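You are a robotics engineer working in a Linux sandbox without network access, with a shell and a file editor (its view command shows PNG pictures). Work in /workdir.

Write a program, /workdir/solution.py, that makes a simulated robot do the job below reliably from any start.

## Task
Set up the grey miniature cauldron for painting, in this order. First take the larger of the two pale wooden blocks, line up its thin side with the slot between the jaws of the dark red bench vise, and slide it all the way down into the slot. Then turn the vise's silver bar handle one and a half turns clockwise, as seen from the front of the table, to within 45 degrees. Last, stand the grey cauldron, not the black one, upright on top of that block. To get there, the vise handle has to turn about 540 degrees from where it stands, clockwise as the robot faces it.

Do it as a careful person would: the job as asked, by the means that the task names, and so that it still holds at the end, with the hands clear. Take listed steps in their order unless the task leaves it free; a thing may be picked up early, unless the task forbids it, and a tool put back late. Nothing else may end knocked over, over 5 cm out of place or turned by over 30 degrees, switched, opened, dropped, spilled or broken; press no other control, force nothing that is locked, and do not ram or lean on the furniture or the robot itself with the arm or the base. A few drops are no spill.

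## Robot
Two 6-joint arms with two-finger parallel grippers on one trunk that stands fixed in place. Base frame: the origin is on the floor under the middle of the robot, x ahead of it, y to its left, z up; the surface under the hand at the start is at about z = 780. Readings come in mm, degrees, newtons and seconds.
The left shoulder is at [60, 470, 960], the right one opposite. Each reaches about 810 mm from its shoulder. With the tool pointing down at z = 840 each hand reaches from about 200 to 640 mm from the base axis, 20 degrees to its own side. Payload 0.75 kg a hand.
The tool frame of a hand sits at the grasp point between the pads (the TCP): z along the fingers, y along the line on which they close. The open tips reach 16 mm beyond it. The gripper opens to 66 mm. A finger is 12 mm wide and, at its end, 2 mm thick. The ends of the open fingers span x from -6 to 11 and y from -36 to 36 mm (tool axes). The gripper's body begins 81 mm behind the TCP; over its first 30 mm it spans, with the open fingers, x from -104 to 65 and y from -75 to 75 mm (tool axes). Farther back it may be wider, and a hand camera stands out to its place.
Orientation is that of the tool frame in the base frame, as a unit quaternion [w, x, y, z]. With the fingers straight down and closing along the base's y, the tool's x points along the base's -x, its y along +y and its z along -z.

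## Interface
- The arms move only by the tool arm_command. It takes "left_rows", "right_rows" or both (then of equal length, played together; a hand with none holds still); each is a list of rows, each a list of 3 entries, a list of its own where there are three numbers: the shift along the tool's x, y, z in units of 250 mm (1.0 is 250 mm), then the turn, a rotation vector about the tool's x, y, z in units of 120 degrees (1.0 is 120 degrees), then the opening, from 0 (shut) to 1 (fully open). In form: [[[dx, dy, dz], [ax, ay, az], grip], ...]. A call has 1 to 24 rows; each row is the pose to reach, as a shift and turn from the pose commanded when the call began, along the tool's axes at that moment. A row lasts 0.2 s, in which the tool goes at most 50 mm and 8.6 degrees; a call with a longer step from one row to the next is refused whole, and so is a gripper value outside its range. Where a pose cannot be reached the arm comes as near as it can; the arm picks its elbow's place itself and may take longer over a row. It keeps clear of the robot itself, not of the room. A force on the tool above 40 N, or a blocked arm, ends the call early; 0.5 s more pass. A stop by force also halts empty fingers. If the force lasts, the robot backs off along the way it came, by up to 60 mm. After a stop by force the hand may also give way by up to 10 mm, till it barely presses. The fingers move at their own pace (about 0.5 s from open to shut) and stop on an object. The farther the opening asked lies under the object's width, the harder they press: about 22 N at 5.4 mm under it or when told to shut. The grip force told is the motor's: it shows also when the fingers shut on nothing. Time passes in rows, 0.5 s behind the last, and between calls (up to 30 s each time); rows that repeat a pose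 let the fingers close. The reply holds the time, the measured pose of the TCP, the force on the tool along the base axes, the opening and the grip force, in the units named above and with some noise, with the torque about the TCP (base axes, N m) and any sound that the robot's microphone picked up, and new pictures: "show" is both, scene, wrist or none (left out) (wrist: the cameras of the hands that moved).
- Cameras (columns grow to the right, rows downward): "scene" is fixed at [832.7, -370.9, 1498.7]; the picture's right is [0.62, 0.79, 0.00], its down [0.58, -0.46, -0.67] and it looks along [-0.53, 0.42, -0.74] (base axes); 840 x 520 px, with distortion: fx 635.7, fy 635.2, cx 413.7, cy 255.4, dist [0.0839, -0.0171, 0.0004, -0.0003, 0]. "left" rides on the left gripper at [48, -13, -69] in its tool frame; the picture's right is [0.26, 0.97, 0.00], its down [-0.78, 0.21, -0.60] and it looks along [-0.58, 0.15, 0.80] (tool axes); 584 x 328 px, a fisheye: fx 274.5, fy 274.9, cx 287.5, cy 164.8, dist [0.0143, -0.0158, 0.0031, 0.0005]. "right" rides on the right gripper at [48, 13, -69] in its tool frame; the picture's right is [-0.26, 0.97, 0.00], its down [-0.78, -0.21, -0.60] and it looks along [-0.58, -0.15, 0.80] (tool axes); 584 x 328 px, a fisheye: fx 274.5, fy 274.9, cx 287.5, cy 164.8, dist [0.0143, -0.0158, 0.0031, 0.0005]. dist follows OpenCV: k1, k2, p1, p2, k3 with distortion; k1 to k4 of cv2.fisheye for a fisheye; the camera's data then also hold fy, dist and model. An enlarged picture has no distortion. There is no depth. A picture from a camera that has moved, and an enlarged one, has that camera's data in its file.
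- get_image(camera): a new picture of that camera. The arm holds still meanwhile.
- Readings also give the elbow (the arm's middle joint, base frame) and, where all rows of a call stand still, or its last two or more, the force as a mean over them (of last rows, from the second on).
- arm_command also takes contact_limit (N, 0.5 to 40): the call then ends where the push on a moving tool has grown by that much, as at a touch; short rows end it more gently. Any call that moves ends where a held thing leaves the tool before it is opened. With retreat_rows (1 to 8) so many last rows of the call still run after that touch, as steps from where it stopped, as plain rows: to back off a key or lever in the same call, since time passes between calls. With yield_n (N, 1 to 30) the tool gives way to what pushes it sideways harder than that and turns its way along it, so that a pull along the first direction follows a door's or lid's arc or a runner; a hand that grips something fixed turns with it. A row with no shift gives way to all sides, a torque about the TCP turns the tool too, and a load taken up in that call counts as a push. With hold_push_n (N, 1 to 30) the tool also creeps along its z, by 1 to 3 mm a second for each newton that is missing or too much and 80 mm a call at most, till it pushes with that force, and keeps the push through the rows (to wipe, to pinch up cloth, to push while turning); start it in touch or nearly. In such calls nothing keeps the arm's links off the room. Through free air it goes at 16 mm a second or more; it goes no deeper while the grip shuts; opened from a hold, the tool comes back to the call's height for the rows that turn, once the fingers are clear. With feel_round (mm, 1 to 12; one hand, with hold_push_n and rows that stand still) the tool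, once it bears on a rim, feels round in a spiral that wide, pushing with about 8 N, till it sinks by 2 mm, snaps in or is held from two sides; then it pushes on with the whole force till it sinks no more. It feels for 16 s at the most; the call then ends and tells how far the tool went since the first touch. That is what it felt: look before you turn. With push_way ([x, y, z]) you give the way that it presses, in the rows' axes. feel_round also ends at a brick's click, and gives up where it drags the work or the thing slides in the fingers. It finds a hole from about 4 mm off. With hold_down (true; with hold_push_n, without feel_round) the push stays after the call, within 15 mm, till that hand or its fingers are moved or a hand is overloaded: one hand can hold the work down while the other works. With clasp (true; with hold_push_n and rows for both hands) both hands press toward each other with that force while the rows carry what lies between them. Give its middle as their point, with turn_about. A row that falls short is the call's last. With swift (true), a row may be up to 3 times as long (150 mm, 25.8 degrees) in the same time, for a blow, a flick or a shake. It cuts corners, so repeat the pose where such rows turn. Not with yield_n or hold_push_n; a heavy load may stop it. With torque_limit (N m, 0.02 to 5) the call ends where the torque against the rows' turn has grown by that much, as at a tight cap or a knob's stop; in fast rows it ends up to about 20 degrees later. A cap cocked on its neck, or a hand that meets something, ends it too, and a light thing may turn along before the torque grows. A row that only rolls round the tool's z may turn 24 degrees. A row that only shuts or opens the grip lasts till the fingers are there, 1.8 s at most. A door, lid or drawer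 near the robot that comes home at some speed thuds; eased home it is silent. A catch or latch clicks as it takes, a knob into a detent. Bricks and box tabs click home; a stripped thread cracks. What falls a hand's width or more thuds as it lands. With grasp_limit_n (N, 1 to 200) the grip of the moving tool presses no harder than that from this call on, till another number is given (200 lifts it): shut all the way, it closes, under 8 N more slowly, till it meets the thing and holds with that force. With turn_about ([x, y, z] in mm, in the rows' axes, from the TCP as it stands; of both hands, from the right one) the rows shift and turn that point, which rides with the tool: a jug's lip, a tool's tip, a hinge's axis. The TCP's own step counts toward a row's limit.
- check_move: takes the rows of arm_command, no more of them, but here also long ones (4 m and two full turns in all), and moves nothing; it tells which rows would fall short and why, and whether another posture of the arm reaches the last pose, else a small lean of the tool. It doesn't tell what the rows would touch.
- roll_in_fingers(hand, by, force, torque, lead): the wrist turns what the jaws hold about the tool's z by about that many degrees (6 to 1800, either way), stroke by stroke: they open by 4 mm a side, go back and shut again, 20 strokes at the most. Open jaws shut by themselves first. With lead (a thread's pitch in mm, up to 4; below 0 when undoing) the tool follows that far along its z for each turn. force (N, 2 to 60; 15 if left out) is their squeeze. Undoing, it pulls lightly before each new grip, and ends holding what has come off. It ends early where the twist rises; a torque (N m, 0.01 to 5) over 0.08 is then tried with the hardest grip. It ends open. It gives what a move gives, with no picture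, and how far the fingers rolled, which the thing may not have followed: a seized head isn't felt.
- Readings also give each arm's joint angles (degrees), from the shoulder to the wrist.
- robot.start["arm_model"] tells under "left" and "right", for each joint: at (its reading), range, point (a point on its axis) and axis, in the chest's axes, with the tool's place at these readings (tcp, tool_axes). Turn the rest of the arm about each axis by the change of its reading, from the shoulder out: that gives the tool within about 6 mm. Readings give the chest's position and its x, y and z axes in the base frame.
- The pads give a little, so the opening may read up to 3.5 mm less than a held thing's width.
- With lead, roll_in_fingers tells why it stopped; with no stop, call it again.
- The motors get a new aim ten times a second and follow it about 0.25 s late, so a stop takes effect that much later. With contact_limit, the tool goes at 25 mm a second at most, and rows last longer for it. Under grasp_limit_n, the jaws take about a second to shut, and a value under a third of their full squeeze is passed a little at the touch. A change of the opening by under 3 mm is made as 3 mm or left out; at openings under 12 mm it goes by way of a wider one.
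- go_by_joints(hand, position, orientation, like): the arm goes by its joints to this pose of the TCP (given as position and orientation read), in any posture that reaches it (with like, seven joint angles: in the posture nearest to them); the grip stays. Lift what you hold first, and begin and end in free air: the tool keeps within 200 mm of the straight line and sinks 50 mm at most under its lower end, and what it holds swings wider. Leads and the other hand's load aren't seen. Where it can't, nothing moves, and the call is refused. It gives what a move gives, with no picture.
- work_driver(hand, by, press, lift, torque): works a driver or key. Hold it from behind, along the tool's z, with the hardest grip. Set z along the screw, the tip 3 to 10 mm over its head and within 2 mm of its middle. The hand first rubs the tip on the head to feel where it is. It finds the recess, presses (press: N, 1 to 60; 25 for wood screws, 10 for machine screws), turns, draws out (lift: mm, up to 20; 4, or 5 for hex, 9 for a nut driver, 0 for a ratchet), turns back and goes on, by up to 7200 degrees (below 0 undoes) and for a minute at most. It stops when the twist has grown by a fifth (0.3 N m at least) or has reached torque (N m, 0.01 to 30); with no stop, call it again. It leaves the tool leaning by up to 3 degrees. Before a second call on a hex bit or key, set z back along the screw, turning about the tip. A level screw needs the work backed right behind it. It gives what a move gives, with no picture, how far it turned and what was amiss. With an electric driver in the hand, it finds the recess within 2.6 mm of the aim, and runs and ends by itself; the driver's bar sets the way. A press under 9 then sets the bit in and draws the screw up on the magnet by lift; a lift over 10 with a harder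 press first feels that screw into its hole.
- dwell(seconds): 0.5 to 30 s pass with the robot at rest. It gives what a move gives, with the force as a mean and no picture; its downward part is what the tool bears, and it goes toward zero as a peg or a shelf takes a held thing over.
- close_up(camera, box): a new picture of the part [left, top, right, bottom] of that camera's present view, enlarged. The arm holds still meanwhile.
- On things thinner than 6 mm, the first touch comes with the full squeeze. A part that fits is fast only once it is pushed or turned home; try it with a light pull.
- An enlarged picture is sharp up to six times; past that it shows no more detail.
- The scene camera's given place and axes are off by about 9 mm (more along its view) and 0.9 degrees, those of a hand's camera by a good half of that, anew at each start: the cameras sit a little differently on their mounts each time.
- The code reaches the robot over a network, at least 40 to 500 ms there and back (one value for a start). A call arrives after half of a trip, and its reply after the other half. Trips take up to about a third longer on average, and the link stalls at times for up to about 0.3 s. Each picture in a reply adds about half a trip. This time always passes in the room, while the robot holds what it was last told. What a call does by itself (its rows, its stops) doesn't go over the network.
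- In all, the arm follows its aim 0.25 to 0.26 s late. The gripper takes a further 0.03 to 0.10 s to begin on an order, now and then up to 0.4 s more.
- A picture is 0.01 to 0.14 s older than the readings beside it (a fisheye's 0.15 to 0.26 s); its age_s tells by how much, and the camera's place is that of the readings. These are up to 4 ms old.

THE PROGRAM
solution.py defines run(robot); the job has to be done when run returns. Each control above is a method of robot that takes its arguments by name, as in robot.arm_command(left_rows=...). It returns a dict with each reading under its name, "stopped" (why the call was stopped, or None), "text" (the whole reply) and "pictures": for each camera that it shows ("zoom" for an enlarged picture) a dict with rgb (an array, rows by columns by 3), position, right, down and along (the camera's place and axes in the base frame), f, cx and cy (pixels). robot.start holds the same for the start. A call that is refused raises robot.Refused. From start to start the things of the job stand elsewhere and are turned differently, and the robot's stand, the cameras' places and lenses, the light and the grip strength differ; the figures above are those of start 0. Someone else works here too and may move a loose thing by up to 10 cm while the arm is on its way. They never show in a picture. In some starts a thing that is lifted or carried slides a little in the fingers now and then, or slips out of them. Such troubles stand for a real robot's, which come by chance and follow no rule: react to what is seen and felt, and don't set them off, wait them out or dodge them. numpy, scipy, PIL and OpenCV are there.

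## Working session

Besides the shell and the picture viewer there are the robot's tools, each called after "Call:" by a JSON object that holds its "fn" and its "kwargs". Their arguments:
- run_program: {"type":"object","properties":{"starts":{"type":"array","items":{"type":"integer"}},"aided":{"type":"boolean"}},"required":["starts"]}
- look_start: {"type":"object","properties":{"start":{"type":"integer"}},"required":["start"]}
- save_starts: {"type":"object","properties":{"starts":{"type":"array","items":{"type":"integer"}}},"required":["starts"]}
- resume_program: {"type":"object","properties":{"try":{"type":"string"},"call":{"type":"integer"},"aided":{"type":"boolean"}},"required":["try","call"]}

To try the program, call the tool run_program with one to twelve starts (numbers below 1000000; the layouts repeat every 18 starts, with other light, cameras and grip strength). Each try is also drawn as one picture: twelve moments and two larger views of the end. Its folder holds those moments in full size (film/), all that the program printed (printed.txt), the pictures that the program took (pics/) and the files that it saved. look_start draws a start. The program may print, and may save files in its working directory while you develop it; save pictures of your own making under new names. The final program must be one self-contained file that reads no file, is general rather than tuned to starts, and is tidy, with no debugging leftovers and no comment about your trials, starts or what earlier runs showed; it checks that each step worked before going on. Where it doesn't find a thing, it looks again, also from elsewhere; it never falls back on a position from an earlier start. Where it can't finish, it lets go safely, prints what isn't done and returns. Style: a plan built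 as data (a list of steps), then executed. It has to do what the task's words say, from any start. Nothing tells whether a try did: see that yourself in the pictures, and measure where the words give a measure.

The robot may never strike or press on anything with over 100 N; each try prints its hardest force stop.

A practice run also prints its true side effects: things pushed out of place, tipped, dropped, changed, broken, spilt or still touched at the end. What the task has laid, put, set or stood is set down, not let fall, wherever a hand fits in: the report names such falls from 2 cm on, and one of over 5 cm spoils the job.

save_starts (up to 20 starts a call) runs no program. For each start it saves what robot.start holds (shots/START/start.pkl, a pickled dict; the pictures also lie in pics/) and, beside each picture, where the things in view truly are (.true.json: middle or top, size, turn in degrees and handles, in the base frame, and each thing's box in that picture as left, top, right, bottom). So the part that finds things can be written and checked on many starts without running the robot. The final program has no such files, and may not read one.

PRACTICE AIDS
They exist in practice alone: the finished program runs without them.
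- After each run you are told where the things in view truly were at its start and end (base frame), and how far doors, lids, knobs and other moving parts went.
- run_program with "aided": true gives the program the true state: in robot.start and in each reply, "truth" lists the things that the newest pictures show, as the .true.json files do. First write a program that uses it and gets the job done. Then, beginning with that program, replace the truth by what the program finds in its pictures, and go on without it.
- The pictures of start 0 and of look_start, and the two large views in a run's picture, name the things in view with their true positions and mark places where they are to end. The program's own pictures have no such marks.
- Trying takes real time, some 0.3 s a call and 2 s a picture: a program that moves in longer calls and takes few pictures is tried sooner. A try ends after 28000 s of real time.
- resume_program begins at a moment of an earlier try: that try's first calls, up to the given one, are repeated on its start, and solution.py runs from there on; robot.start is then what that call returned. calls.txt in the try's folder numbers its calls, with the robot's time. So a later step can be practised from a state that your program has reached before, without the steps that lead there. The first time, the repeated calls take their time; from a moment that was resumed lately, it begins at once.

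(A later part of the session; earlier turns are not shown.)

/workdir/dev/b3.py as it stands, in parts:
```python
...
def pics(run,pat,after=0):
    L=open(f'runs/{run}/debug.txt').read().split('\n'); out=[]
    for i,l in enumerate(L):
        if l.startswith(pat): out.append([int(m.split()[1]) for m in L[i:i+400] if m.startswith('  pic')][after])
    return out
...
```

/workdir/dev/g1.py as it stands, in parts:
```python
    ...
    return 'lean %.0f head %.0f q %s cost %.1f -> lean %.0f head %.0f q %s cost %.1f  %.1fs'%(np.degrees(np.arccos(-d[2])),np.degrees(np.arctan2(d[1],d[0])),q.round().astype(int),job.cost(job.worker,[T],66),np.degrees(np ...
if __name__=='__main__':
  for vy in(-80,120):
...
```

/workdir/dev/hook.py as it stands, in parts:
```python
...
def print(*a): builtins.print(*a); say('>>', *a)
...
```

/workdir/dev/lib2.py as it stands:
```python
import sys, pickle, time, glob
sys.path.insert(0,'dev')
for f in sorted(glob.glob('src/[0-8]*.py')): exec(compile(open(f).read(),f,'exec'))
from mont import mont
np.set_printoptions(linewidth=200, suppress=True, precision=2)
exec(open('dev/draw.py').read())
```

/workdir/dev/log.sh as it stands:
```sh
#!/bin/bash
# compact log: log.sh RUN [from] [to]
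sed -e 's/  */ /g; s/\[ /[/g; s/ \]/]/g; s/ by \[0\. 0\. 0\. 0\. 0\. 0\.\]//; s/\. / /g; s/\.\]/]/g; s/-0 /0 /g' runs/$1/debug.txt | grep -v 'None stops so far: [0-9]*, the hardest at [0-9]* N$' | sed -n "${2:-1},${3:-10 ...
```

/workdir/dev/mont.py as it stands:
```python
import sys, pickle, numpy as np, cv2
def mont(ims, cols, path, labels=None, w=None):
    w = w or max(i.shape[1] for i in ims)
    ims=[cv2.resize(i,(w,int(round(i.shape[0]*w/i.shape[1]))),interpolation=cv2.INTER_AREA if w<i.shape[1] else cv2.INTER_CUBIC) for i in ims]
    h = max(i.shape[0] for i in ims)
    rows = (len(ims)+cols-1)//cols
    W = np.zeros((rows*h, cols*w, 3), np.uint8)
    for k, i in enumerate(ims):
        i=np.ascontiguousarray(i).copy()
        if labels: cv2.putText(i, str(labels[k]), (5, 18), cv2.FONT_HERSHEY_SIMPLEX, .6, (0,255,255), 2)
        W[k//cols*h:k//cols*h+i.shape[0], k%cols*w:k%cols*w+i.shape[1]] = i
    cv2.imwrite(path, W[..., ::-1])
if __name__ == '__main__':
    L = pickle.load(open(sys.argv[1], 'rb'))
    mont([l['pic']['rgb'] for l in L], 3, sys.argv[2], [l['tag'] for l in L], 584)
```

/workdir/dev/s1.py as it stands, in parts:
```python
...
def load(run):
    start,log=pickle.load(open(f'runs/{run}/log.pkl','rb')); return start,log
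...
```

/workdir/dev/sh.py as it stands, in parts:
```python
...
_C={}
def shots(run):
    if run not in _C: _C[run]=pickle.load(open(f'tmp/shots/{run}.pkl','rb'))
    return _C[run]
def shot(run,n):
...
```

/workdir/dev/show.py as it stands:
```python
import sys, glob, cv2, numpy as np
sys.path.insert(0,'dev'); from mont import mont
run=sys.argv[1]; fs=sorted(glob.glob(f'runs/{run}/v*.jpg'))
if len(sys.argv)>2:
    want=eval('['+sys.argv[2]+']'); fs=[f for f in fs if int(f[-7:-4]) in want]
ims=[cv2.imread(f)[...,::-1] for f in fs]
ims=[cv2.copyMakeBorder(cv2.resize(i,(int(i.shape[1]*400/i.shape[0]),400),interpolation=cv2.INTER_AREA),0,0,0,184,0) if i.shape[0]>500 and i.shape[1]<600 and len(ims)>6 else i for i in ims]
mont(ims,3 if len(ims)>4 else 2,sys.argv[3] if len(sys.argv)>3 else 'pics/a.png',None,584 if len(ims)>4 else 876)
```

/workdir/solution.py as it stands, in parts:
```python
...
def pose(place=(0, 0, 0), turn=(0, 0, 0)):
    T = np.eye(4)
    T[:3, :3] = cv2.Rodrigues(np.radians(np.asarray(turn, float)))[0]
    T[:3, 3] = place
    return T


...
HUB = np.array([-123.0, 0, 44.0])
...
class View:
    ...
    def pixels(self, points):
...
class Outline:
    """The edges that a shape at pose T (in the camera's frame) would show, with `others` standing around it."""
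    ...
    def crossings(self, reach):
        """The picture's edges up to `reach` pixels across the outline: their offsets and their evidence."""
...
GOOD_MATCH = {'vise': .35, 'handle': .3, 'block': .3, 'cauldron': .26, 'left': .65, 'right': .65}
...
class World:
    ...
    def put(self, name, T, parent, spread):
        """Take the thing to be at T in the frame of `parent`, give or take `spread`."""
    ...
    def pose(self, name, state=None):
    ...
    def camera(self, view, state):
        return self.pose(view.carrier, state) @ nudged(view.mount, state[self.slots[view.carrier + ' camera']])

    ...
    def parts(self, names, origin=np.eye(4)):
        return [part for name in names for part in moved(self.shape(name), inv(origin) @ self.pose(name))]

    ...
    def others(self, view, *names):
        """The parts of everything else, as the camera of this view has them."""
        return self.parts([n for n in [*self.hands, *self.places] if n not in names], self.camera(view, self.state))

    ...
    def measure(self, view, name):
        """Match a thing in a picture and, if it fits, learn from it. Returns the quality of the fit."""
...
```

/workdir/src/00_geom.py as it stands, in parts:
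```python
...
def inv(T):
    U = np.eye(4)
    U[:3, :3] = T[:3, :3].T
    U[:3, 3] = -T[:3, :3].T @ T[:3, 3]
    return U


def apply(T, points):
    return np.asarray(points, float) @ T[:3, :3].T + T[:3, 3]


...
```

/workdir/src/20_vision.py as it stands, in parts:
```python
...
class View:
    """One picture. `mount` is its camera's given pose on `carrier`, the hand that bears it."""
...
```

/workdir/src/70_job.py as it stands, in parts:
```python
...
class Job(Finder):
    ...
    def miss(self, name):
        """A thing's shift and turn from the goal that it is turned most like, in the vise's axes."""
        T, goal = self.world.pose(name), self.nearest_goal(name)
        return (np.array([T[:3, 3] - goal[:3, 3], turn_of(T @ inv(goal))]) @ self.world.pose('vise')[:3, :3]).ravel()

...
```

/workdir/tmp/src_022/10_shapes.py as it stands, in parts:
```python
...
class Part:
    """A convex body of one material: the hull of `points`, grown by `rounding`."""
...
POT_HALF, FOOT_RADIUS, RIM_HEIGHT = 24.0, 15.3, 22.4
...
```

```bash
cd /workdir; cat > dev/marg.py <<'EOF'
import sys, re, glob, collections, numpy as np
rows = collections.defaultdict(list)
for r in sorted(sum([glob.glob('/workdir/runs/%s*' % a) for a in sys.argv[1:]], [])):
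    stack = ['top']; side = None; per = collections.defaultdict(list); worker = None
    for l in open(r + '/debug.txt'):
        w = l.split()
        if not w: continue
        if w[0] == '>>' and 'Setback' in l: stack = ['top']
        if w[0] == '==':
            if w[1] == 'end':
                if len(stack) > 1: stack.pop()
            else: stack.append(w[1])
        elif w[0] == 'pic':
            side = w[2]
            if stack[-1] == 'read_bar': worker = side
        elif w[0] in ('vise', 'handle', 'block', 'cauldron', 'left', 'right') and 'trial' not in l:
            st = stack[-1].replace('lower', 'lay')
            per[(w[0], st, 'work' if side == worker else 'watch')].append(float(w[1]))
    for k, v in per.items(): rows[k].append((min(v), np.median(v), r.split('start')[-1]))
for k in sorted(rows):
    v = sorted(rows[k]); print('%-28s n %2d med %.2f  lowest' % (' '.join(k), len(v), np.median([x[1] for x in v])), ' '.join('%.2f/%.2f(%s)' % x for x in v[:5]))
EOF
python3 dev/marg.py 021 023 024
```

```text
block lay watch              n 30 med 0.53  lowest 0.06/0.42(38) 0.14/0.47(42) 0.16/0.46(40) 0.17/0.52(46) 0.18/0.47(2417)
block take watch             n 31 med 0.71  lowest 0.16/0.21(43) 0.50/0.65(41) 0.52/0.69(35) 0.53/0.61(42) 0.57/0.65(325579)
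block top watch              n 30 med 0.70  lowest 0.42/0.55(38) 0.42/0.59(4649) 0.55/0.59(46) 0.55/0.63(81114) 0.56/0.67(6881)
cauldron inspect watch       n 31 med 0.69  lowest 0.65/0.65(39) 0.66/0.66(48) 0.66/0.66(52) 0.66/0.67(53) 0.67/0.67(3533)
cauldron inspect work        n 30 med 0.69  lowest 0.52/0.64(2417) 0.61/0.61(37) 0.64/0.64(39) 0.64/0.64(48) 0.66/0.66(34)
cauldron is_placed work      n  1 med 0.51  lowest 0.47/0.51(2417)
cauldron lay watch           n 30 med 0.46  lowest 0.27/0.41(49) 0.32/0.38(40) 0.32/0.43(325579) 0.33/0.39(2417) 0.35/0.39(42)
cauldron lay work            n 30 med 0.54  lowest 0.39/0.39(48) 0.39/0.41(47) 0.40/0.41(39) 0.40/0.41(34) 0.40/0.41(52)
cauldron take work           n 30 med 0.54  lowest 0.01/0.47(2417) 0.01/0.48(7998) 0.31/0.36(48) 0.34/0.38(39) 0.36/0.39(52)
cauldron top work            n 30 med 0.57  lowest 0.18/0.24(2417) 0.40/0.50(40) 0.41/0.46(53) 0.42/0.43(39) 0.46/0.49(36)
handle read_bar work         n 30 med 0.60  lowest 0.47/0.51(48) 0.48/0.48(39) 0.49/0.57(53) 0.50/0.55(2417) 0.51/0.55(47)
handle top watch             n 31 med 0.63  lowest 0.48/0.48(39) 0.51/0.51(3533) 0.52/0.60(43) 0.54/0.54(42) 0.54/0.54(48)
handle top work              n  2 med 0.58  lowest 0.54/0.58(2417) 0.58/0.58(7998)
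vise find watch              n 31 med 0.56  lowest 0.45/0.48(3533) 0.48/0.50(42) 0.48/0.51(4649) 0.49/0.52(2417) 0.49/0.52(7998)
vise find work               n 30 med 0.53  lowest 0.46/0.46(49) 0.47/0.47(325579) 0.47/0.47(53) 0.48/0.51(2417) 0.49/0.49(3533)
vise inspect watch           n 31 med 0.52  lowest 0.42/0.46(3533) 0.43/0.48(4649) 0.44/0.47(42) 0.45/0.47(48) 0.45/0.49(2417)
vise inspect work            n 30 med 0.49  lowest 0.40/0.40(3533) 0.43/0.43(42) 0.44/0.44(4649) 0.45/0.45(325579) 0.45/0.45(48)
vise is_placed watch         n  1 med 0.45  lowest 0.45/0.45(2417)
vise is_placed work          n  1 med 0.65  lowest 0.65/0.65(2417)
vise lay watch               n 30 med 0.49  lowest 0.00/0.45(49) 0.00/0.48(6881) 0.00/0.53(5765) 0.34/0.47(325579) 0.35/0.45(3533)
vise lay work                n 30 med 0.56  lowest 0.00/0.00(1301) 0.00/0.00(53) 0.00/0.00(5765) 0.00/0.18(35) 0.00/0.25(6881)
vise read_bar work           n 30 med 0.50  lowest 0.37/0.44(48) 0.39/0.41(4649) 0.39/0.44(2417) 0.39/0.45(325579) 0.40/0.42(39)
vise take watch              n 31 med 0.53  lowest 0.00/0.55(43) 0.31/0.47(3533) 0.36/0.48(4649) 0.39/0.47(42) 0.41/0.47(40)
vise take work               n 30 med 0.00  lowest 0.00/0.00(103346) 0.00/0.00(1301) 0.00/0.00(325579) 0.00/0.00(35) 0.00/0.00(3533)
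vise top watch               n 32 med 0.53  lowest 0.31/0.33(214462) 0.37/0.51(39) 0.39/0.51(53) 0.40/0.44(3533) 0.40/0.49(7998)
vise top work                n 30 med 0.62  lowest 0.00/0.00(103346) 0.00/0.00(45) 0.44/0.51(7998) 0.47/0.63(2417) 0.54/0.54(39)
```

```bash
cd /workdir; dev/log.sh 024_start2417 | awk '/ pic 75 /{c=1} / pic 92 /{c=0} c' | cut -c1-150 | head -75; python3 dev/show.py 024_start2417 "76,78,79,80,81,84"
```

```text
 pic 75 left call 205 t 345.5
 cauldron 0.53 by [0 0 0 0.1 -0.1 -0.2] at [6.1 -0.5 94.2] [1.8 -1.6 -179.5]
 vise 0.75 by [-0.1 -0.1 0 0 0 0] at [629.9 122.6 781.7] 0.3
 pic 76 right call 206 t 345.5
 vise 0.47 by [0 0 0.1 0 0 0] at [629.9 122.6 781.7] 0.3
 block 0.24 at [0.9 -0.3 49.5] [0.1 0 0.4]
 cauldron 0.37 by [-0.2 0 -0.2 -0.1 0 0.1] at [6.3 -0.4 94] [1.9 -1.4 -179.5]
 ease 1 [1.4 -0.3 0.5] -> [0.7 0.6 -0.1] in 1 F [-1.1, 1.0, 1.6]
 pic 77 left call 208 t 348.1
 cauldron 0.54 by [-0.1 -0.1 0.1 0 0 -0.1] at [6.3 -0.2 93.8] [1.6 -1.6 -179.6]
 vise 0.73 by [0.1 0.1 0 0 0 0] at [629.9 122.6 781.8] 0.3
 pic 78 right call 209 t 348.1
 vise 0.45 by [0 0 0 0 0 0] at [629.9 122.6 781.8] 0.3
 block 0.22 at [0.9 -0.3 49.5] [0.1 0 0.4]
 cauldron 0.39 by [-0.1 -0.1 0 -0.1 0 0.1] at [6.4 -0.2 93.8] [1.7 -1.5 -179.5]
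 ease 1 [1.5 -0.1 0.3] -> [0 -0.5 0] in 1 F [-15.3, 7.2, -0.7]
 pic 79 left call 211 t 350.6
 cauldron 0.54 by [0.1 0.1 -0.1 0 -0.1 -0] at [5.4 -1.4 93.7] [1.7 -1.2 -179.6]
 vise 0.74 by [-0.1 0.1 -0.1 0 0 -0] at [629.9 122.6 781.8] 0.3
 pic 80 right call 212 t 350.6
 vise 0.45 by [0 0 0 0 0 0] at [629.9 122.6 781.8] 0.3
 block 0.18 at [0.9 -0.3 49.5] [0.1 0 0.4]
 cauldron 0.38 by [-0.1 -0.1 0 0 0 0] at [5.5 -1.4 93.8] [1.7 -1.2 -179.6]
== end lower True [0.7 -1.2 0.3 -0.4 -1.4 0]
== release cauldron call 212
 grip l 62.9 -> 62.8 0.0 F [-7.3, 3.9, -0.5]
 move l 6 to [609.7 149.7 943.7] off [0.5 -0.6 4.6] q [26 32 77 32 28 -42] F [20.6, -10.6, -4.4] gap 62.8 
== end release None 
== end lay None 
 move l 10 to [528.8 97 952.4] off [-1.2 -1.6 1] q [47 32 73 -37 49 66] F [2.7, -3.1, 6.6] gap 65.8 
 pic 81 left call 216 t 358.5
 vise 0.64 by [-1.1 1 -0.5 0.1 0.2 0] at [629.9 122.6 781.7] 0.3
 pic 82 right call 217 t 358.5
 vise 0.43 by [0 -0.1 -0.1 0 0 -0] at [629.9 122.6 781.7] 0.3
 pic 83 left call 218 t 358.5
 cauldron 0.18 at [5.5 -1.4 93.8] [1.7 -1.2 -179.6]
 cauldron 0.20 at [5.5 -1.4 93.8] [1.7 -1.2 -179.6]
>> Setback: the check after "stand the grey cauldron on the block" has failed.
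== let_go call 218
 grip l 66.0 -> 65.8 0.0 F [-0.1, 1.1, 4.8]
 move l 5 to [497.9 95.6 985.5] off [0.5 -0.8 5.2] q [50 26 75 -36 54 66] F [15.7, -16.4, -1.5] gap 65.8 
== end let_go None 
 move l 7 to [456 116.8 859.1] off [-0.9 0.5 1] q [53 29 98 -57 38 96] F [-0.9, 1.3, 5.0] gap 65.8 
 pic 84 left call 223 t 367.9
 vise 0.50 by [-0.3 0.7 -1 0.1 0.1 -0] at [630 122.5 781.7] 0.3
 spin handle [3 0 0] None
 handle 0.62 by [0.1 0.1 0 0.9 0 -0] at [-118.4 0 44] [3.9 0 -0]
 move l 7 to [528.3 98.1 951.3] off [0.6 1 2.4] q [47 32 73 -36 50 65] F [-14.6, 15.3, -2.4] gap 65.8 
 pic 85 left call 225 t 371.9
 vise 0.63 by [0.3 -1 1 -0.1 -0.1 -0.1] at [630.1 122.5 781.7] 0.3
 pic 86 right call 226 t 371.9
 vise 0.43 by [0 0 0 0 0 0] at [630.1 122.5 781.7] 0.3
 pic 87 left call 227 t 371.9
 cauldron 0.26 by [-4.3 3.1 -2.8 -2.4 -5.2 -0.1] at [9.8 -4.4 91.3] [-6.4 2.5 -179.5]
 cauldron 0.22 at [9.8 -4.4 91.3] [-6.4 2.5 -179.5]
== find cauldron call 227
 move r 15 to [349.4 -311.3 1010.6] off [-1.1 1.3 0.9] q [30 -7 108 -2 76 30] F [12.0, 7.6, 1.0] gap 66.0 
 move l 3 to [525.7 89.2 934.3] off [-0.4 0 -1.9] q [45 39 59 -18 63 51] F [-11.3, 11.3, -2.3] gap 65.8 
 pic 88 left call 230 t 379.5
 vise 0.57 by [-1.2 -0.4 -1.1 -0.1 0.2 -0.1] at [630 122.5 781.7] 0.3
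 cauldron 0.35 by [0.9 -1.8 -2.4 -1 0.4 0.8] at [124.3 39.9 28.7] [20.6 96.7 -16.3] trial
 cauldron 0.53 by [3 -0.5 -2.8 2.5 3.7 -1] at [9.2 -4.1 90.2] [-2.7 23.8 22.3] trial
 cauldron 0.40 by [-2 2.4 -3.1 0.9 -2.6 3.3] at [8.5 -4.9 91.6] [-6 17 50.7] trial
== inspect cauldron call 230
 move l 3 to [531.7 95.2 948] off [1.1 -0.9 2.3] q [47 33 71 -36 50 65] F [17.3, -19.1, -0.4] gap 65.8 
 pic 89 left call 232 t 411.3
 vise 0.67 by [0.7 -0.1 1.5 0 -0.1 -0] at [630 122.5 781.6] 0.3
 pic 90 left call 233 t 411.3
 cauldron 0.42 by [0.4 -0.1 0 -0.4 -0.1 -0.6] at [9.5 -4.1 90] [-3.2 23.6 21.8] trial
 cauldron 0.53 by [5.9 -2.2 -1.8 0.6 -2.1 -1.3] at [9.5 -4 90.3] [-3.4 17.8 22.4] trial
 cauldron 0.45 by [6.4 -2.4 -1.6 7.4 -3 -3.2] at [9.6 -4.1 90.3] [-0.7 18.7 43.1] trial
 spin cauldron [0 0 -4] None
 cauldron 0.52 by [0 0 0 0 0 2.6] at [9.5 -4 90.3] [-3.6 17.7 21]
== end inspect True 
== end find True 
```

View /workdir/pics/a.png

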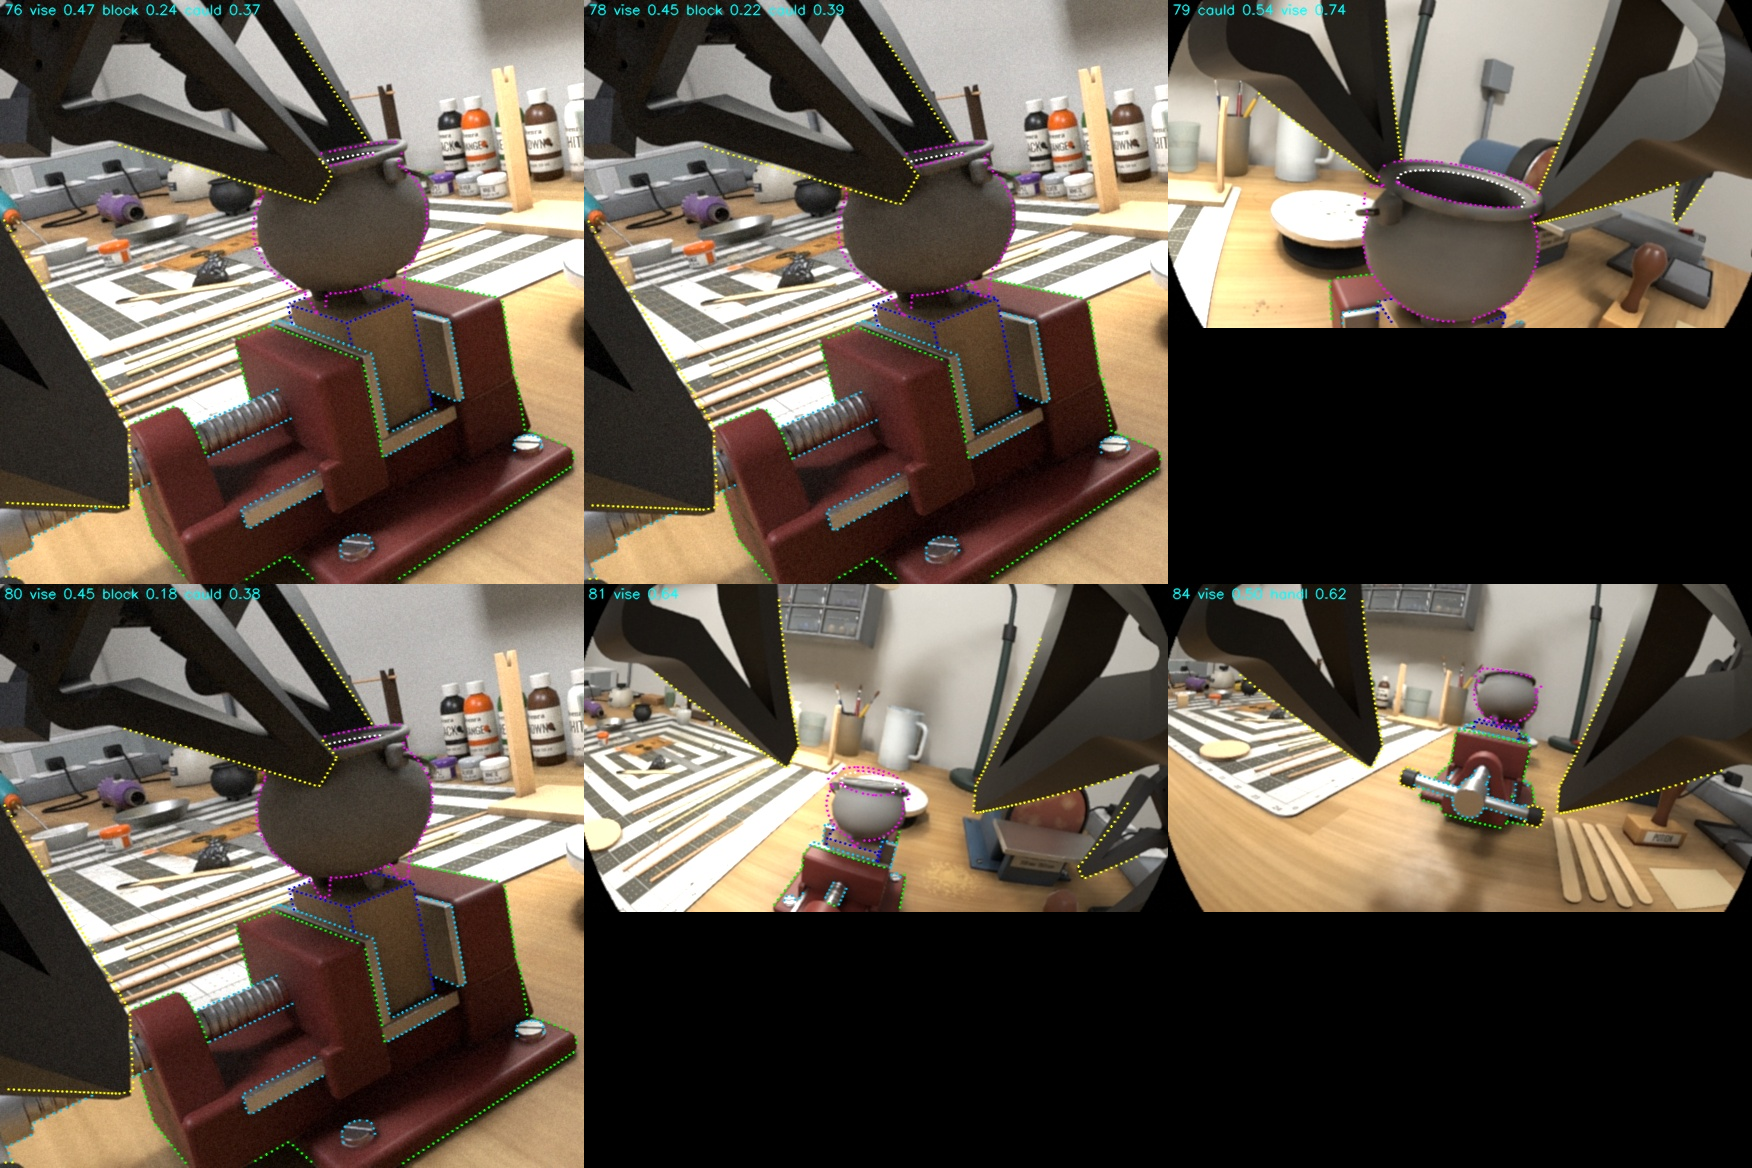

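```bash
cd /workdir; dev/log.sh 024_start2417 | awk '/== take cauldron call 98/{c=1} /== lay cauldron call 121/{c=0} c' | grep -v ' vise \| move ' | cut -c1-150 | head -50; grep -h "spin cauldron" runs/02[134]*/debug.txt | sed 's/  */ /g' | awk '{printf "%s ", $(NF-1)}' | fold -w 200; python3 dev/show.py 024_start2417 "44,45,46,47,48,50"
```

```text
== take cauldron call 98
 pic 41 left call 101 t 209.3
 cauldron 0.01 at [-221.8 -89.6 23.9] [-0.1 0 -1.6]
>> Setback: the cauldron is no longer where it was.
== let_go call 101
 grip l 66.0 -> 65.8 0.0 F [-0.1, -0.1, 4.5]
== end let_go None 
 pic 42 left call 107 t 224.1
 spin handle [3 0 -0] None
 handle 0.54 by [0 0 0.1 0.8 0 -0] at [-118.5 0 44] [3.8 0 -0]
== find cauldron call 107
 pic 43 left call 109 t 228.1
 cauldron 0.46 by [-0.9 -0.1 -0.3 0 0.1 1.4] at [-167.9 -52.3 23.9] [0 0.1 1.4] trial
 cauldron 0.46 by [6.5 2.4 -0.3 0 0.1 1.4] at [-168 -52.4 23.9] [0 0.1 1.4] trial
 cauldron 0.46 by [-30.6 -12.4 -0.4 0 0 -0.3] at [-167.2 -52.1 23.7] [0 0.1 -0.3] trial
 cauldron 0.45 by [-45.4 5.1 -0.5 0.1 0.1 -0.7] at [-166.9 -52.3 23.6] [0 0 -0.6] trial
== inspect cauldron call 109
 pic 44 left call 111 t 232.8
 pic 45 left call 112 t 232.8
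 cauldron 0.63 by [1.1 0.4 0.2 -0.1 0 -1] at [-166.8 -51.8 23.9] [0 0 0.4] trial
 spin cauldron [0 0 164] None
 cauldron 0.64 by [0 0 0 0 0 -0.6] at [-166.8 -51.7 23.9] [0 0.1 163.8]
== end inspect True 
== end find True 
== is_placed cauldron call 112
== end is_placed False [-170.9 -51.6 -69.5 0.2 -0.2 -16.9]
== take cauldron call 112
 pic 46 left call 115 t 245.3
 cauldron 0.59 by [-0.7 0.8 -0.7 -0.3 -0.1 0.4] at [-166.4 -52.8 23.6] [0.2 -0.1 164.3]
 pic 47 left call 117 t 247.6
 cauldron 0.51 by [-0.4 0.1 -0.1 0 0 0] at [-166 -53.1 23.4] [0.2 -0.1 164.3]
 grip l 0 -> 48.9 33.4 F [-8.3, 7.5, 4.6]
 pic 48 left call 121 t 253.4
 cauldron 0.45 by [-1.5 -0.8 -0.3 0 0.6 -0.7] at [-165.4 -53.2 43.3] [-0.4 -0.1 163.4]
== end take None 
180.] 0.] 180.] 174.] 0.] 0.] 0.] 0.] 0.] 180.] 8.] -6.] 0.] 180.] 16.] 0.] 0.] 0.] 168.] 180.] 4.] 180.] 0.] -15.] 0.] 0.] 180.] 171.] 0.] 0.] 0.] 0.] 0.] 180.] 180.] 180.] 180.] 0.] 0.] 0.] 3.] 180.
] 0.] 0.] -6.] 0.] 180.] 0.] 3.] 4.] 0.] 0.] 0.] 0.] 0.] 0.] -3.] 0.] 0.] 180.] -168.] -3.] 0.] 0.] 0.] -6.] 180.] 180.] 0.] 0.] 0.] 180.] 0.] 0.] 0.] 0.] 0.] 0.] 0.] 0.] 180.] 180.] 180.] 0.] 0.] 180
.] -171.] 0.] 0.] 0.] 164.] -12.] -165.] -3.] 168.] -4.] -3.] 0.] 0.] 0.] 3.] 180.] 0.] -4.] 0.] 0.] 0.] -4.] 3.] 0.] 180.] 0.] 6.] -6.] 3.] 180.] 180.] 0.] 6.] 0.] 0.] 0.] -16.] 0.] 0.] 0.] 0.] 0.] 0
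.] 0.] 0.] -3.] 
```

View /workdir/pics/a.png

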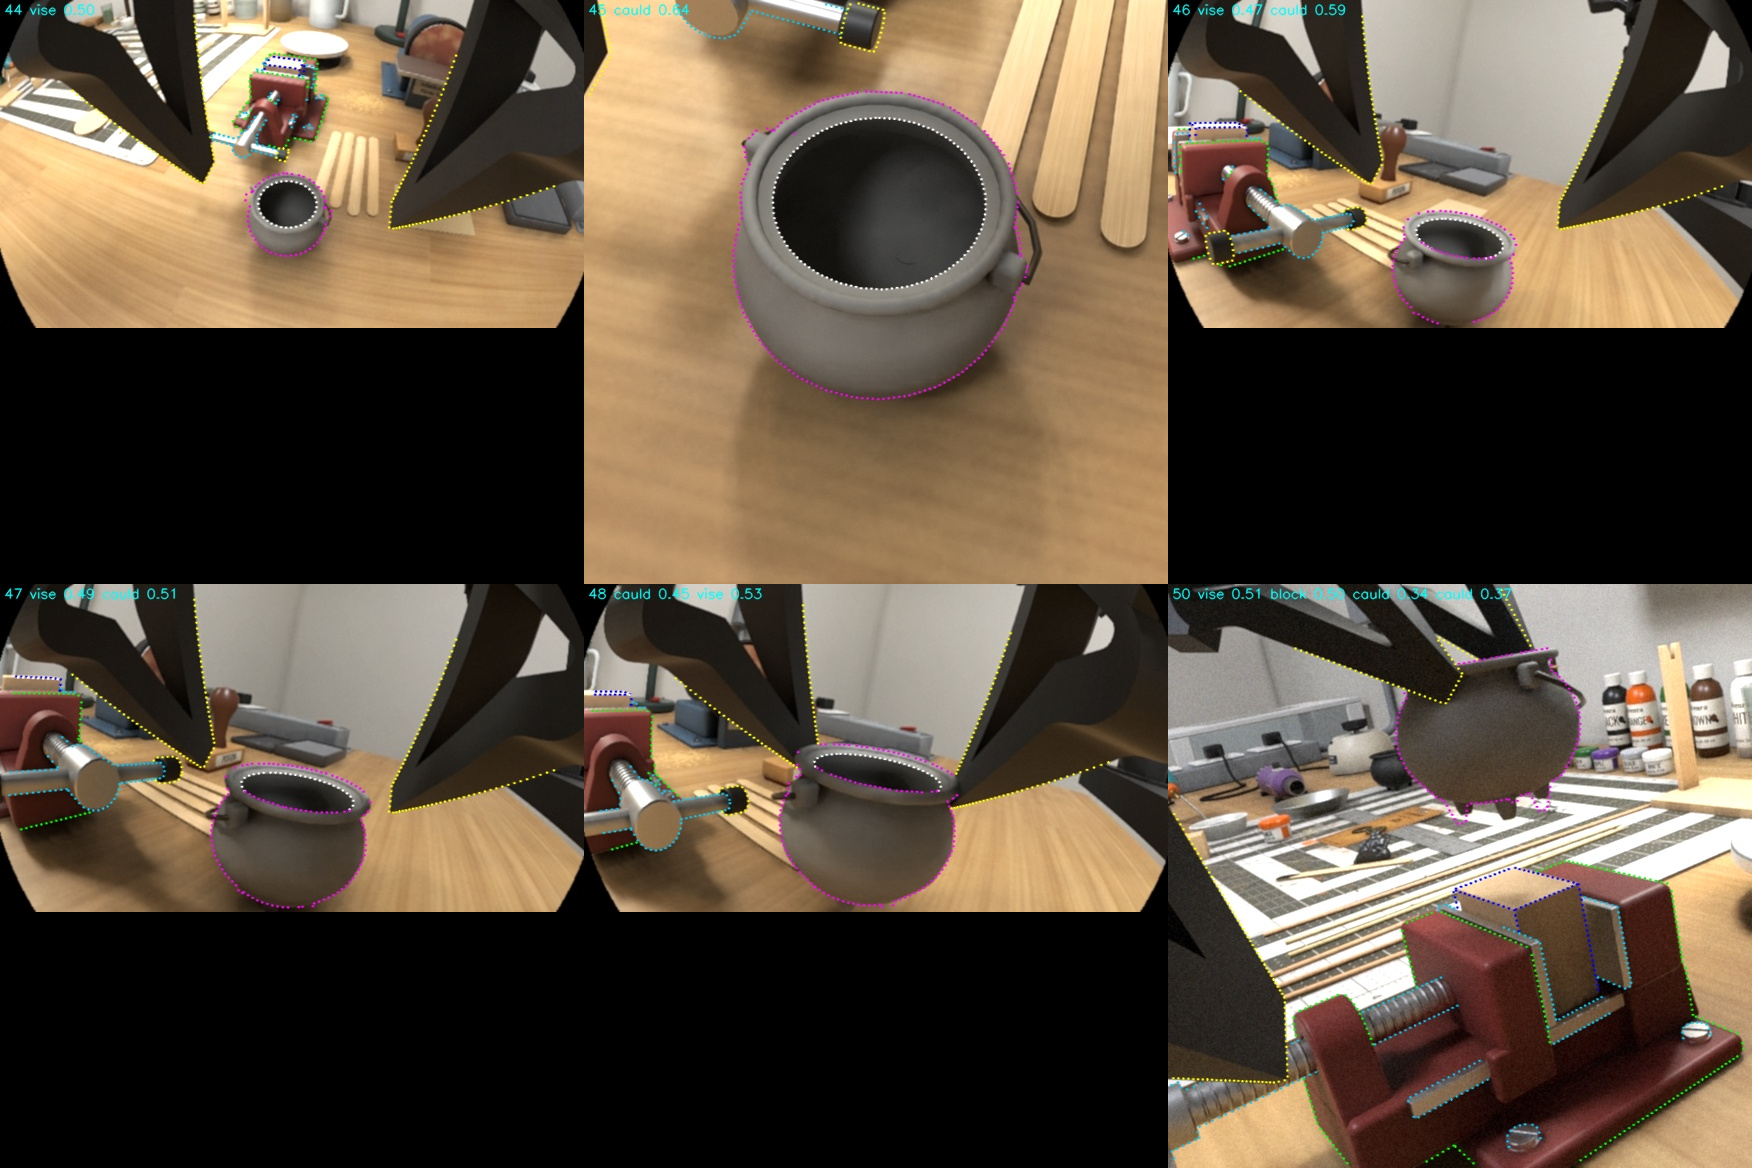

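```bash
cd /workdir; cat dev/dump.py dev/sh.py dev/rp.py dev/draw.py dev/show.py; ls tmp/shots | head -40; du -sh tmp/shots; df -h /workdir | tail -1
```

```text
"""replay a run with its own dev build and keep, for each picture, the belief and the truth"""
import sys, os, pickle, copy
sol, name = sys.argv[1:3]
d = '/workdir/tmp/replay_' + name; os.makedirs(d, exist_ok=True); src = open(sol).read(); os.chdir(d)
exec(compile(src, sol, 'exec'))
class End(BaseException): pass
class Replay:
    class Refused(Exception): pass
    def __init__(s): s.start, s.log = pickle.load(open(f'/workdir/runs/{name}/log.pkl', 'rb')); s.n = 0
    def __getattr__(s, k):
        def g(**kw):
            if s.n >= len(s.log): raise End()
            n, _, r = s.log[s.n]; s.n += 1
            if n != k: builtins.print('diverged', name, s.n); raise End()
            return r
        return g
OUT = []
def flush(): pass
@hook(Cell, 'picture')
def _(old, s, *a, **k):
    v = old(s, *a, **k); w = s.world
    OUT.append(dict(n=DEV['n'], pic=v.data, side=v.carrier, read=s.hands[v.carrier].read, balance=copy.copy(s.balances[v.carrier]),
                    places=dict(w.places), state=w.state.copy(), cov=w.cov.copy(), truth=copy.deepcopy(DEV['truth']), vise=DEV.get('vise'),
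                    hands={k: (h.joints.copy(), h.gap, h.read.copy()) for k, h in s.hands.items()}, call=DEV['calls']))
    if DEV['n'] >= int(sys.argv[3]): raise End()
    return v
R = Replay()
try: _run(Spy(R))
except End: pass
pickle.dump((R.start, OUT), open('/workdir/tmp/shots/%s.pkl' % name, 'wb')); builtins.print(name, len(OUT))
"""offline access to the dumped pictures: shot(run, n) -> job, view, truth"""
exec(open('dev/lib2.py').read())
class Fake:
    Refused=Exception
    def __init__(s,start): s.start=start
_C={}
def shots(run):
    if run not in _C: _C[run]=pickle.load(open(f'tmp/shots/{run}.pkl','rb'))
    return _C[run]
def shot(run,n):
    start,out=shots(run); d=out[n-1]; job=Job(Fake(start)); w=job.world
    for k,(j,g,r) in d['hands'].items():
        h=job.hands[k]; h.joints=h.seen_at=j; h.gap=g; h.read=r
    w.places,w.state,w.cov=dict(d['places']),d['state'].copy(),d['cov'].copy()
    if d['vise'] is not None:
        job.worker,job.watcher=sorted(job.hands.values(),key=lambda h:-h.outward*d['vise'][1])
    tr={}
    for k,t in (('block','wooden block'),('cauldron','miniature cauldron')):
        t=d['truth'].get(t)
        if t and d['vise'] is not None: tr[k]=(np.array(t['centre'])-d['vise'],t['yaw']+90,t['tilt'])
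    return job,View(d['pic'],d['side'],d['read'],d['balance']),tr
"""offline: run the program on a run's log up to a call; then `job` is there"""
exec(open('dev/lib2.py').read())
class End(BaseException): pass
class Replay:
    class Refused(Exception): pass
    def __init__(s,run,upto):
        s.start,log=pickle.load(open(f'runs/{run}/log.pkl','rb')); s.log=log[:upto]; s.n=0
    def __getattr__(s,k):
        def g(**kw):
            if s.n>=len(s.log): raise End()
            name,_,r=s.log[s.n]; s.n+=1; assert name==k,(name,k,s.n); return r
        return g
JOBS=[]
_init=Job.__init__
def _i(s,r): JOBS.append(s); _init(s,r)
Job.__init__=_i
def rp(name,upto):
    try: run(Replay(name,upto))
    except End: pass
    return JOBS[-1]
COL = {'red': (0, 255, 0), 'steel': (0, 200, 255), 'black': (255, 255, 0), 'grey': (255, 0, 255), 'wood': (0, 0, 255), '': (255, 255, 255)}
def overlay(world, view, scale=1, gain=1.0, names=None):
    im = cv2.resize(np.clip(view.rgb * gain, 0, 255).astype(np.uint8), None, fx=scale, fy=scale, interpolation=cv2.INTER_CUBIC)
    cam = world.camera(view, world.state)
    every = [*world.hands, *world.places]
    for n in names or every:
        o = Outline(view, world.shape(n), inv(cam) @ world.pose(n), world.parts([m for m in every if m != n], cam), 5 / scale)
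        for (u, v), c in zip((o.pixels + .5) * scale - .5, o.inner):
            cv2.circle(im, (int(round(u * 16)), int(round(v * 16))), 10, COL.get(c, (255, 255, 255)), -1, cv2.LINE_AA, 4)
    return np.ascontiguousarray(im[::-1, ::-1])
import sys, glob, cv2, numpy as np
sys.path.insert(0,'dev'); from mont import mont
run=sys.argv[1]; fs=sorted(glob.glob(f'runs/{run}/v*.jpg'))
if len(sys.argv)>2:
    want=eval('['+sys.argv[2]+']'); fs=[f for f in fs if int(f[-7:-4]) in want]
ims=[cv2.imread(f)[...,::-1] for f in fs]
ims=[cv2.copyMakeBorder(cv2.resize(i,(int(i.shape[1]*400/i.shape[0]),400),interpolation=cv2.INTER_AREA),0,0,0,184,0) if i.shape[0]>500 and i.shape[1]<600 and len(ims)>6 else i for i in ims]
mont(ims,3 if len(ims)>4 else 2,sys.argv[3] if len(sys.argv)>3 else 'pics/a.png',None,584 if len(ims)>4 else 876)
019_start20.pkl
019_start22.pkl
019_start27.pkl
019_start4.pkl
020_start28.pkl
020_start29.pkl
020_start30.pkl
020_start31.pkl
020_start32.pkl
020_start33.pkl
021_start34.pkl
021_start35.pkl
021_start36.pkl
021_start37.pkl
021_start38.pkl
021_start39.pkl
021_start40.pkl
021_start41.pkl
021_start42.pkl
021_start43.pkl
585M	tmp/shots
/dev/vda        252G  8.3G   73G  11% /
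```

```bash
cd /workdir; cat dev/lib2.py; export OMP_NUM_THREADS=1; ls -d runs/023_* runs/024_* | xargs -n1 basename | timeout 560 xargs -P2 -I{} python3 dev/dump.py /workdir/runs/{}/solution.py {} 200 2>&1 | grep -v '^Done\|^Setback\|^Not done' | tr '\n' ';'
```

```text
import sys, pickle, time, glob
sys.path.insert(0,'dev')
for f in sorted(glob.glob('src/[0-8]*.py')): exec(compile(open(f).read(),f,'exec'))
from mont import mont
np.set_printoptions(linewidth=200, suppress=True, precision=2)
exec(open('dev/draw.py').read())
023_start45 54;023_start44 57;023_start46 56;023_start47 56;023_start48 54;023_start49 66;023_start50 56;023_start51 58;023_start52 56;023_start53 64;024_start103346 59;024_start1301 56;
```

```bash
cd /workdir; export OMP_NUM_THREADS=1; python3 dev/dump.py /workdir/runs/024_start214462/solution.py 024_start214462 14 | tail -1; (for r in $(ls -d runs/024_* | xargs -n1 basename); do [ -f tmp/shots/$r.pkl ] || echo $r; done | xargs -P1 -I{} python3 dev/dump.py /workdir/runs/{}/solution.py {} 200 > tmp/dump.log 2>&1 &) ; cat > dev/k1.py <<'EOF'
exec(open('dev/sh.py').read())
def evid(job, view, name, scale=3, half=90):
    w = job.world; names = [name, 'jaw'] if name == 'vise' else [name]
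    cam = w.camera(view, w.state)
    o = Outline(view, w.parts(names, cam), np.eye(4), w.others(view, *names), 3)
    off, sc = o.crossings(3); g = (sc / (1 + (off / .9) ** 2) ** 2).max(1)
    im = cv2.resize(np.clip(view.rgb, 0, 255).astype(np.uint8), None, fx=scale, fy=scale, interpolation=cv2.INTER_CUBIC)
    for (u, v), e in zip((o.pixels + .5) * scale - .5, g):
        cv2.circle(im, (int(u), int(v)), 2, (0, 255, 0) if e > .5 else (255, 255, 0) if e > .25 else (0, 0, 255), -1)
    u, v = (o.pixels.mean(0) * scale).astype(int); h = half * scale
    return im[max(0, v - h):v + h, max(0, u - h):u + h][::-1, ::-1]
if __name__ == '__main__':
    ims = []
    for run, n in (('024_start214462', 6), ('024_start214462', 13), ('023_start44', 6)):
        job, view, tr = shot(run, n)
        job.world.put('handle', pose(HUB), 'jaw', (.7, .2, .2, 1, .2, .2))
        GOOD_MATCH['vise'] = .1
        print([round(job.world.measure(view, 'vise'), 2) for _ in range(3)], job.world.pose('vise')[:3, 3], view.rgb.mean((0, 1)), job.world.state[:24])
        ims.append(evid(job, view, 'vise'))
    mont(ims, 3, 'pics/a.png', None, 540)
EOF
python3 dev/k1.py
```

```text
024_start214462 14
[np.float64(0.34), np.float64(0.35), np.float64(0.36)] [640.95 115.07 785.62] [136.47 119.17  98.05] [-0.07 -0.32 -0.08  2.09 -3.18  0.16 -0.   -0.   -0.    0.   -0.   -0.   -0.54 -0.18  6.98  0.12 -0.08 -0.08 -2.49 -0.45  3.05 -0.08  0.02 -0.06]
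[np.float64(0.33), np.float64(0.36), np.float64(0.37)] [641.15 116.71 779.77] [150.94 131.62 108.92] [-0.27  0.06  0.1   2.28 -3.53  0.11 -0.   -0.   -0.   -0.   -0.   -0.   -0.51 -0.12  7.06  0.09 -0.03 -0.08 -2.52 -0.46  3.06 -0.18  0.02 -0.06]
[np.float64(0.49), np.float64(0.58), np.float64(0.58)] [625.36 116.86 782.18] [129.08 112.49  94.26] [-0.26  0.04 -0.35  0.61  1.6  -1.18  0.   -0.   -0.   -0.   -0.   -0.    0.91  3.8   4.05  0.28 -0.16 -0.38 -7.99  1.16 -4.05  0.1  -0.33 -0.09]
```

View /workdir/pics/a.png

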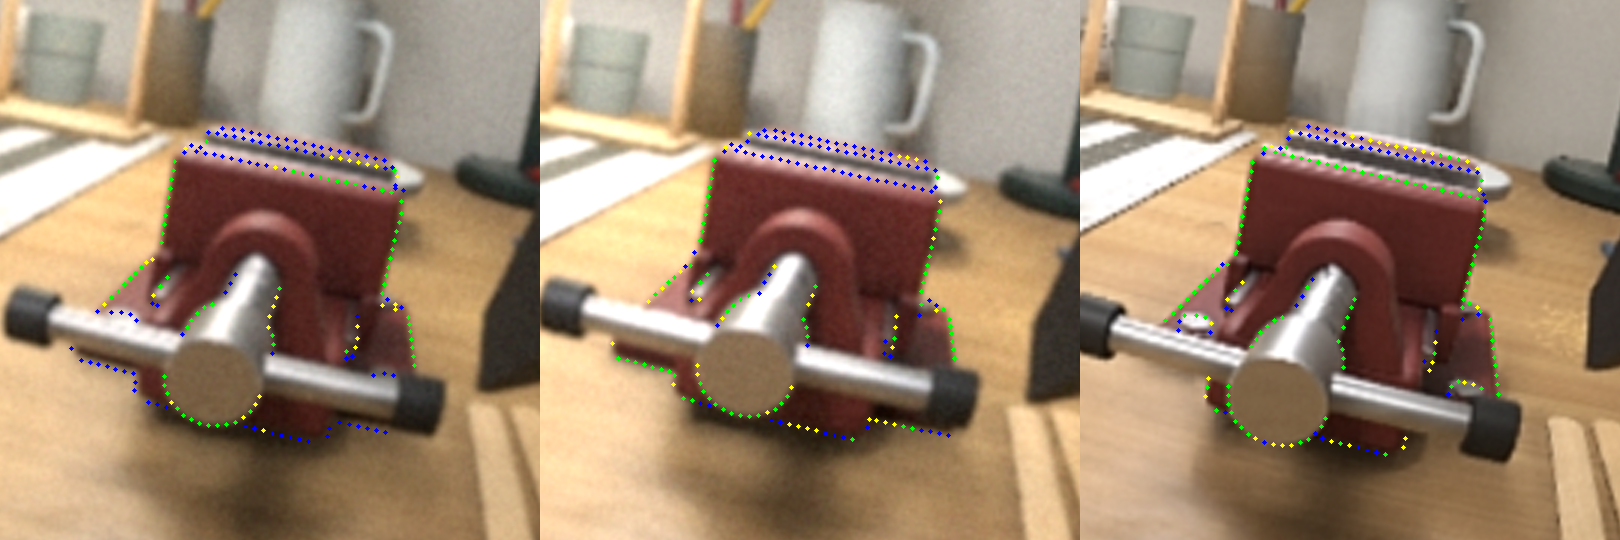

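```bash
cd /workdir; export OMP_NUM_THREADS=1; cat > dev/k2.py <<'EOF'
exec(open('dev/sh.py').read())
import os, re
def sides(run):
    """numbers of the watcher's pictures in the first lay of the cauldron, with the spin chosen after each"""
    L = open(f'runs/{run}/debug.txt').read().split('== lay cauldron')
    if len(L) < 2: return []
    text = L[1].split('== end lay')[0]; pics = re.findall(r'pic (\d+) (\w+)', text)
    return [int(n) for n, s in pics if s != pics[0][1]]
def prep(run, n):
    job, view, tr = shot(run, n); w = job.world
    for k in ('vise', 'block', 'cauldron'): w.measure(view, k)
    return job, view
if __name__ == '__main__':
    S = {}
    for f in sorted(glob.glob('tmp/shots/02[134]*.pkl')):
        run = f[10:-4]; start, out = shots(run); ns = [n for n in sides(run) if n <= len(out)]
        for n in ns[:4]:
            job, view = prep(run, n); w = job.world
            T = inv(w.camera(view, w.state)) @ w.pose('cauldron')
            S[run, n] = dict(pic=view.data, balance=out[n-1]['balance'], side=view.carrier, read=out[n-1]['read'], T=T, others=[(p.points, p.material, p.rounding) for p in w.others(view, 'cauldron')], first=n == ns[0], h=job.miss('cauldron')[2])
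        _C.clear(); print(run, ns, end='; ')
    pickle.dump(S, open('tmp/feet.pkl', 'wb'))
EOF
sleep 420; cat tmp/dump.log | grep -v '^Done\|^Setback' | tr '\n' ';'
```

```text
024_start2417 107;024_start325579 55;024_start3533 56;024_start4649 57;
```

```bash
cd /workdir; export OMP_NUM_THREADS=1; sleep 300; while pgrep -f dev/dump.py >/dev/null; do sleep 5; done; ls tmp/shots | grep -c '^02[34]'
```

```text
22
```

```bash
cd /workdir; export OMP_NUM_THREADS=1; python3 dev/k2.py | fold -w 200; cat > dev/k3.py <<'EOF'
exec(open('dev/sh.py').read())
S = pickle.load(open('tmp/feet.pkl', 'rb'))
def get(key):
    d = S[key]; return View(d['pic'], d['side'], d['read'], d['balance']), d['T'], [Part(p, m, r) for p, m, r in d['others']]
def crop(key, marks=(0, 180), k=3):
    view, T, others = get(key)
    c = view.pixels(apply(T, (0, 0, -20))); im = np.clip(view.rgb * 1.3, 0, 255).astype(np.uint8)
    u, v = c.astype(int); im = cv2.resize(im[v - 35:v + 35, u - 70:u + 70], None, fx=k, fy=k, interpolation=cv2.INTER_CUBIC)
    for a, col in zip(marks, ((0, 255, 0), (255, 0, 0))):
        for b in (0, 120, 240):
            p = (view.pixels(apply(T @ pose(turn=Z * (a + b)), (FOOT_RADIUS, 0, -24))) - (u - 70, v - 35) + .5) * k
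            cv2.circle(im, tuple(p.astype(int)), 3, col, -1)
    im = np.ascontiguousarray(im[::-1, ::-1]); cv2.putText(im, '%s %d h%.0f' % (key[0][9:], key[1], S[key]['h']), (4, 16), 0, .55, (255, 255, 0), 2)
    return im
if __name__ == '__main__':
    keys = [k for k in S if S[k]['first']]
    mont([crop(k) for k in keys[-20:]], 4, 'pics/a.png', None, 420)
EOF
python3 dev/k3.py
```

```text
021_start34 []; 021_start35 []; 021_start36 []; 021_start37 []; 021_start38 []; 021_start39 []; 021_start40 []; 021_start41 []; 021_start42 []; 021_start43 []; 023_start44 [48, 50, 52, 54]; 023_start4
5 [45, 47, 49, 51]; 023_start46 [47, 49, 51, 53]; 023_start47 [47, 49, 51, 53]; 023_start48 [47, 49, 51]; 023_start49 [47, 49, 51, 53, 55, 57, 59, 61, 63]; 023_start50 [47, 49, 51, 53]; 023_start51 [4
9, 51, 53, 55]; 023_start52 [47, 49, 51, 53]; 023_start53 [49, 51, 53, 55, 57, 59, 61]; 024_start103346 [50, 52, 54, 56]; 024_start1301 [47, 49, 51, 53]; 024_start214462 []; 024_start2417 [50, 52, 54,
 56, 58, 60, 62, 64, 66, 68, 70, 72, 74, 76, 78, 80]; 024_start325579 [46, 48, 50, 52]; 024_start3533 [47, 49, 51, 53]; 024_start4649 [48, 50, 52, 54]; 024_start5765 [47, 49, 51, 53, 55, 57, 59, 61, 6
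3, 65, 67]; 024_start6881 [47, 49, 51, 53]; 024_start7998 [52, 54, 56, 58, 60]; 024_start81114 [47, 49, 51, 53]; 024_start92230 [47, 49, 51, 53]; 
```

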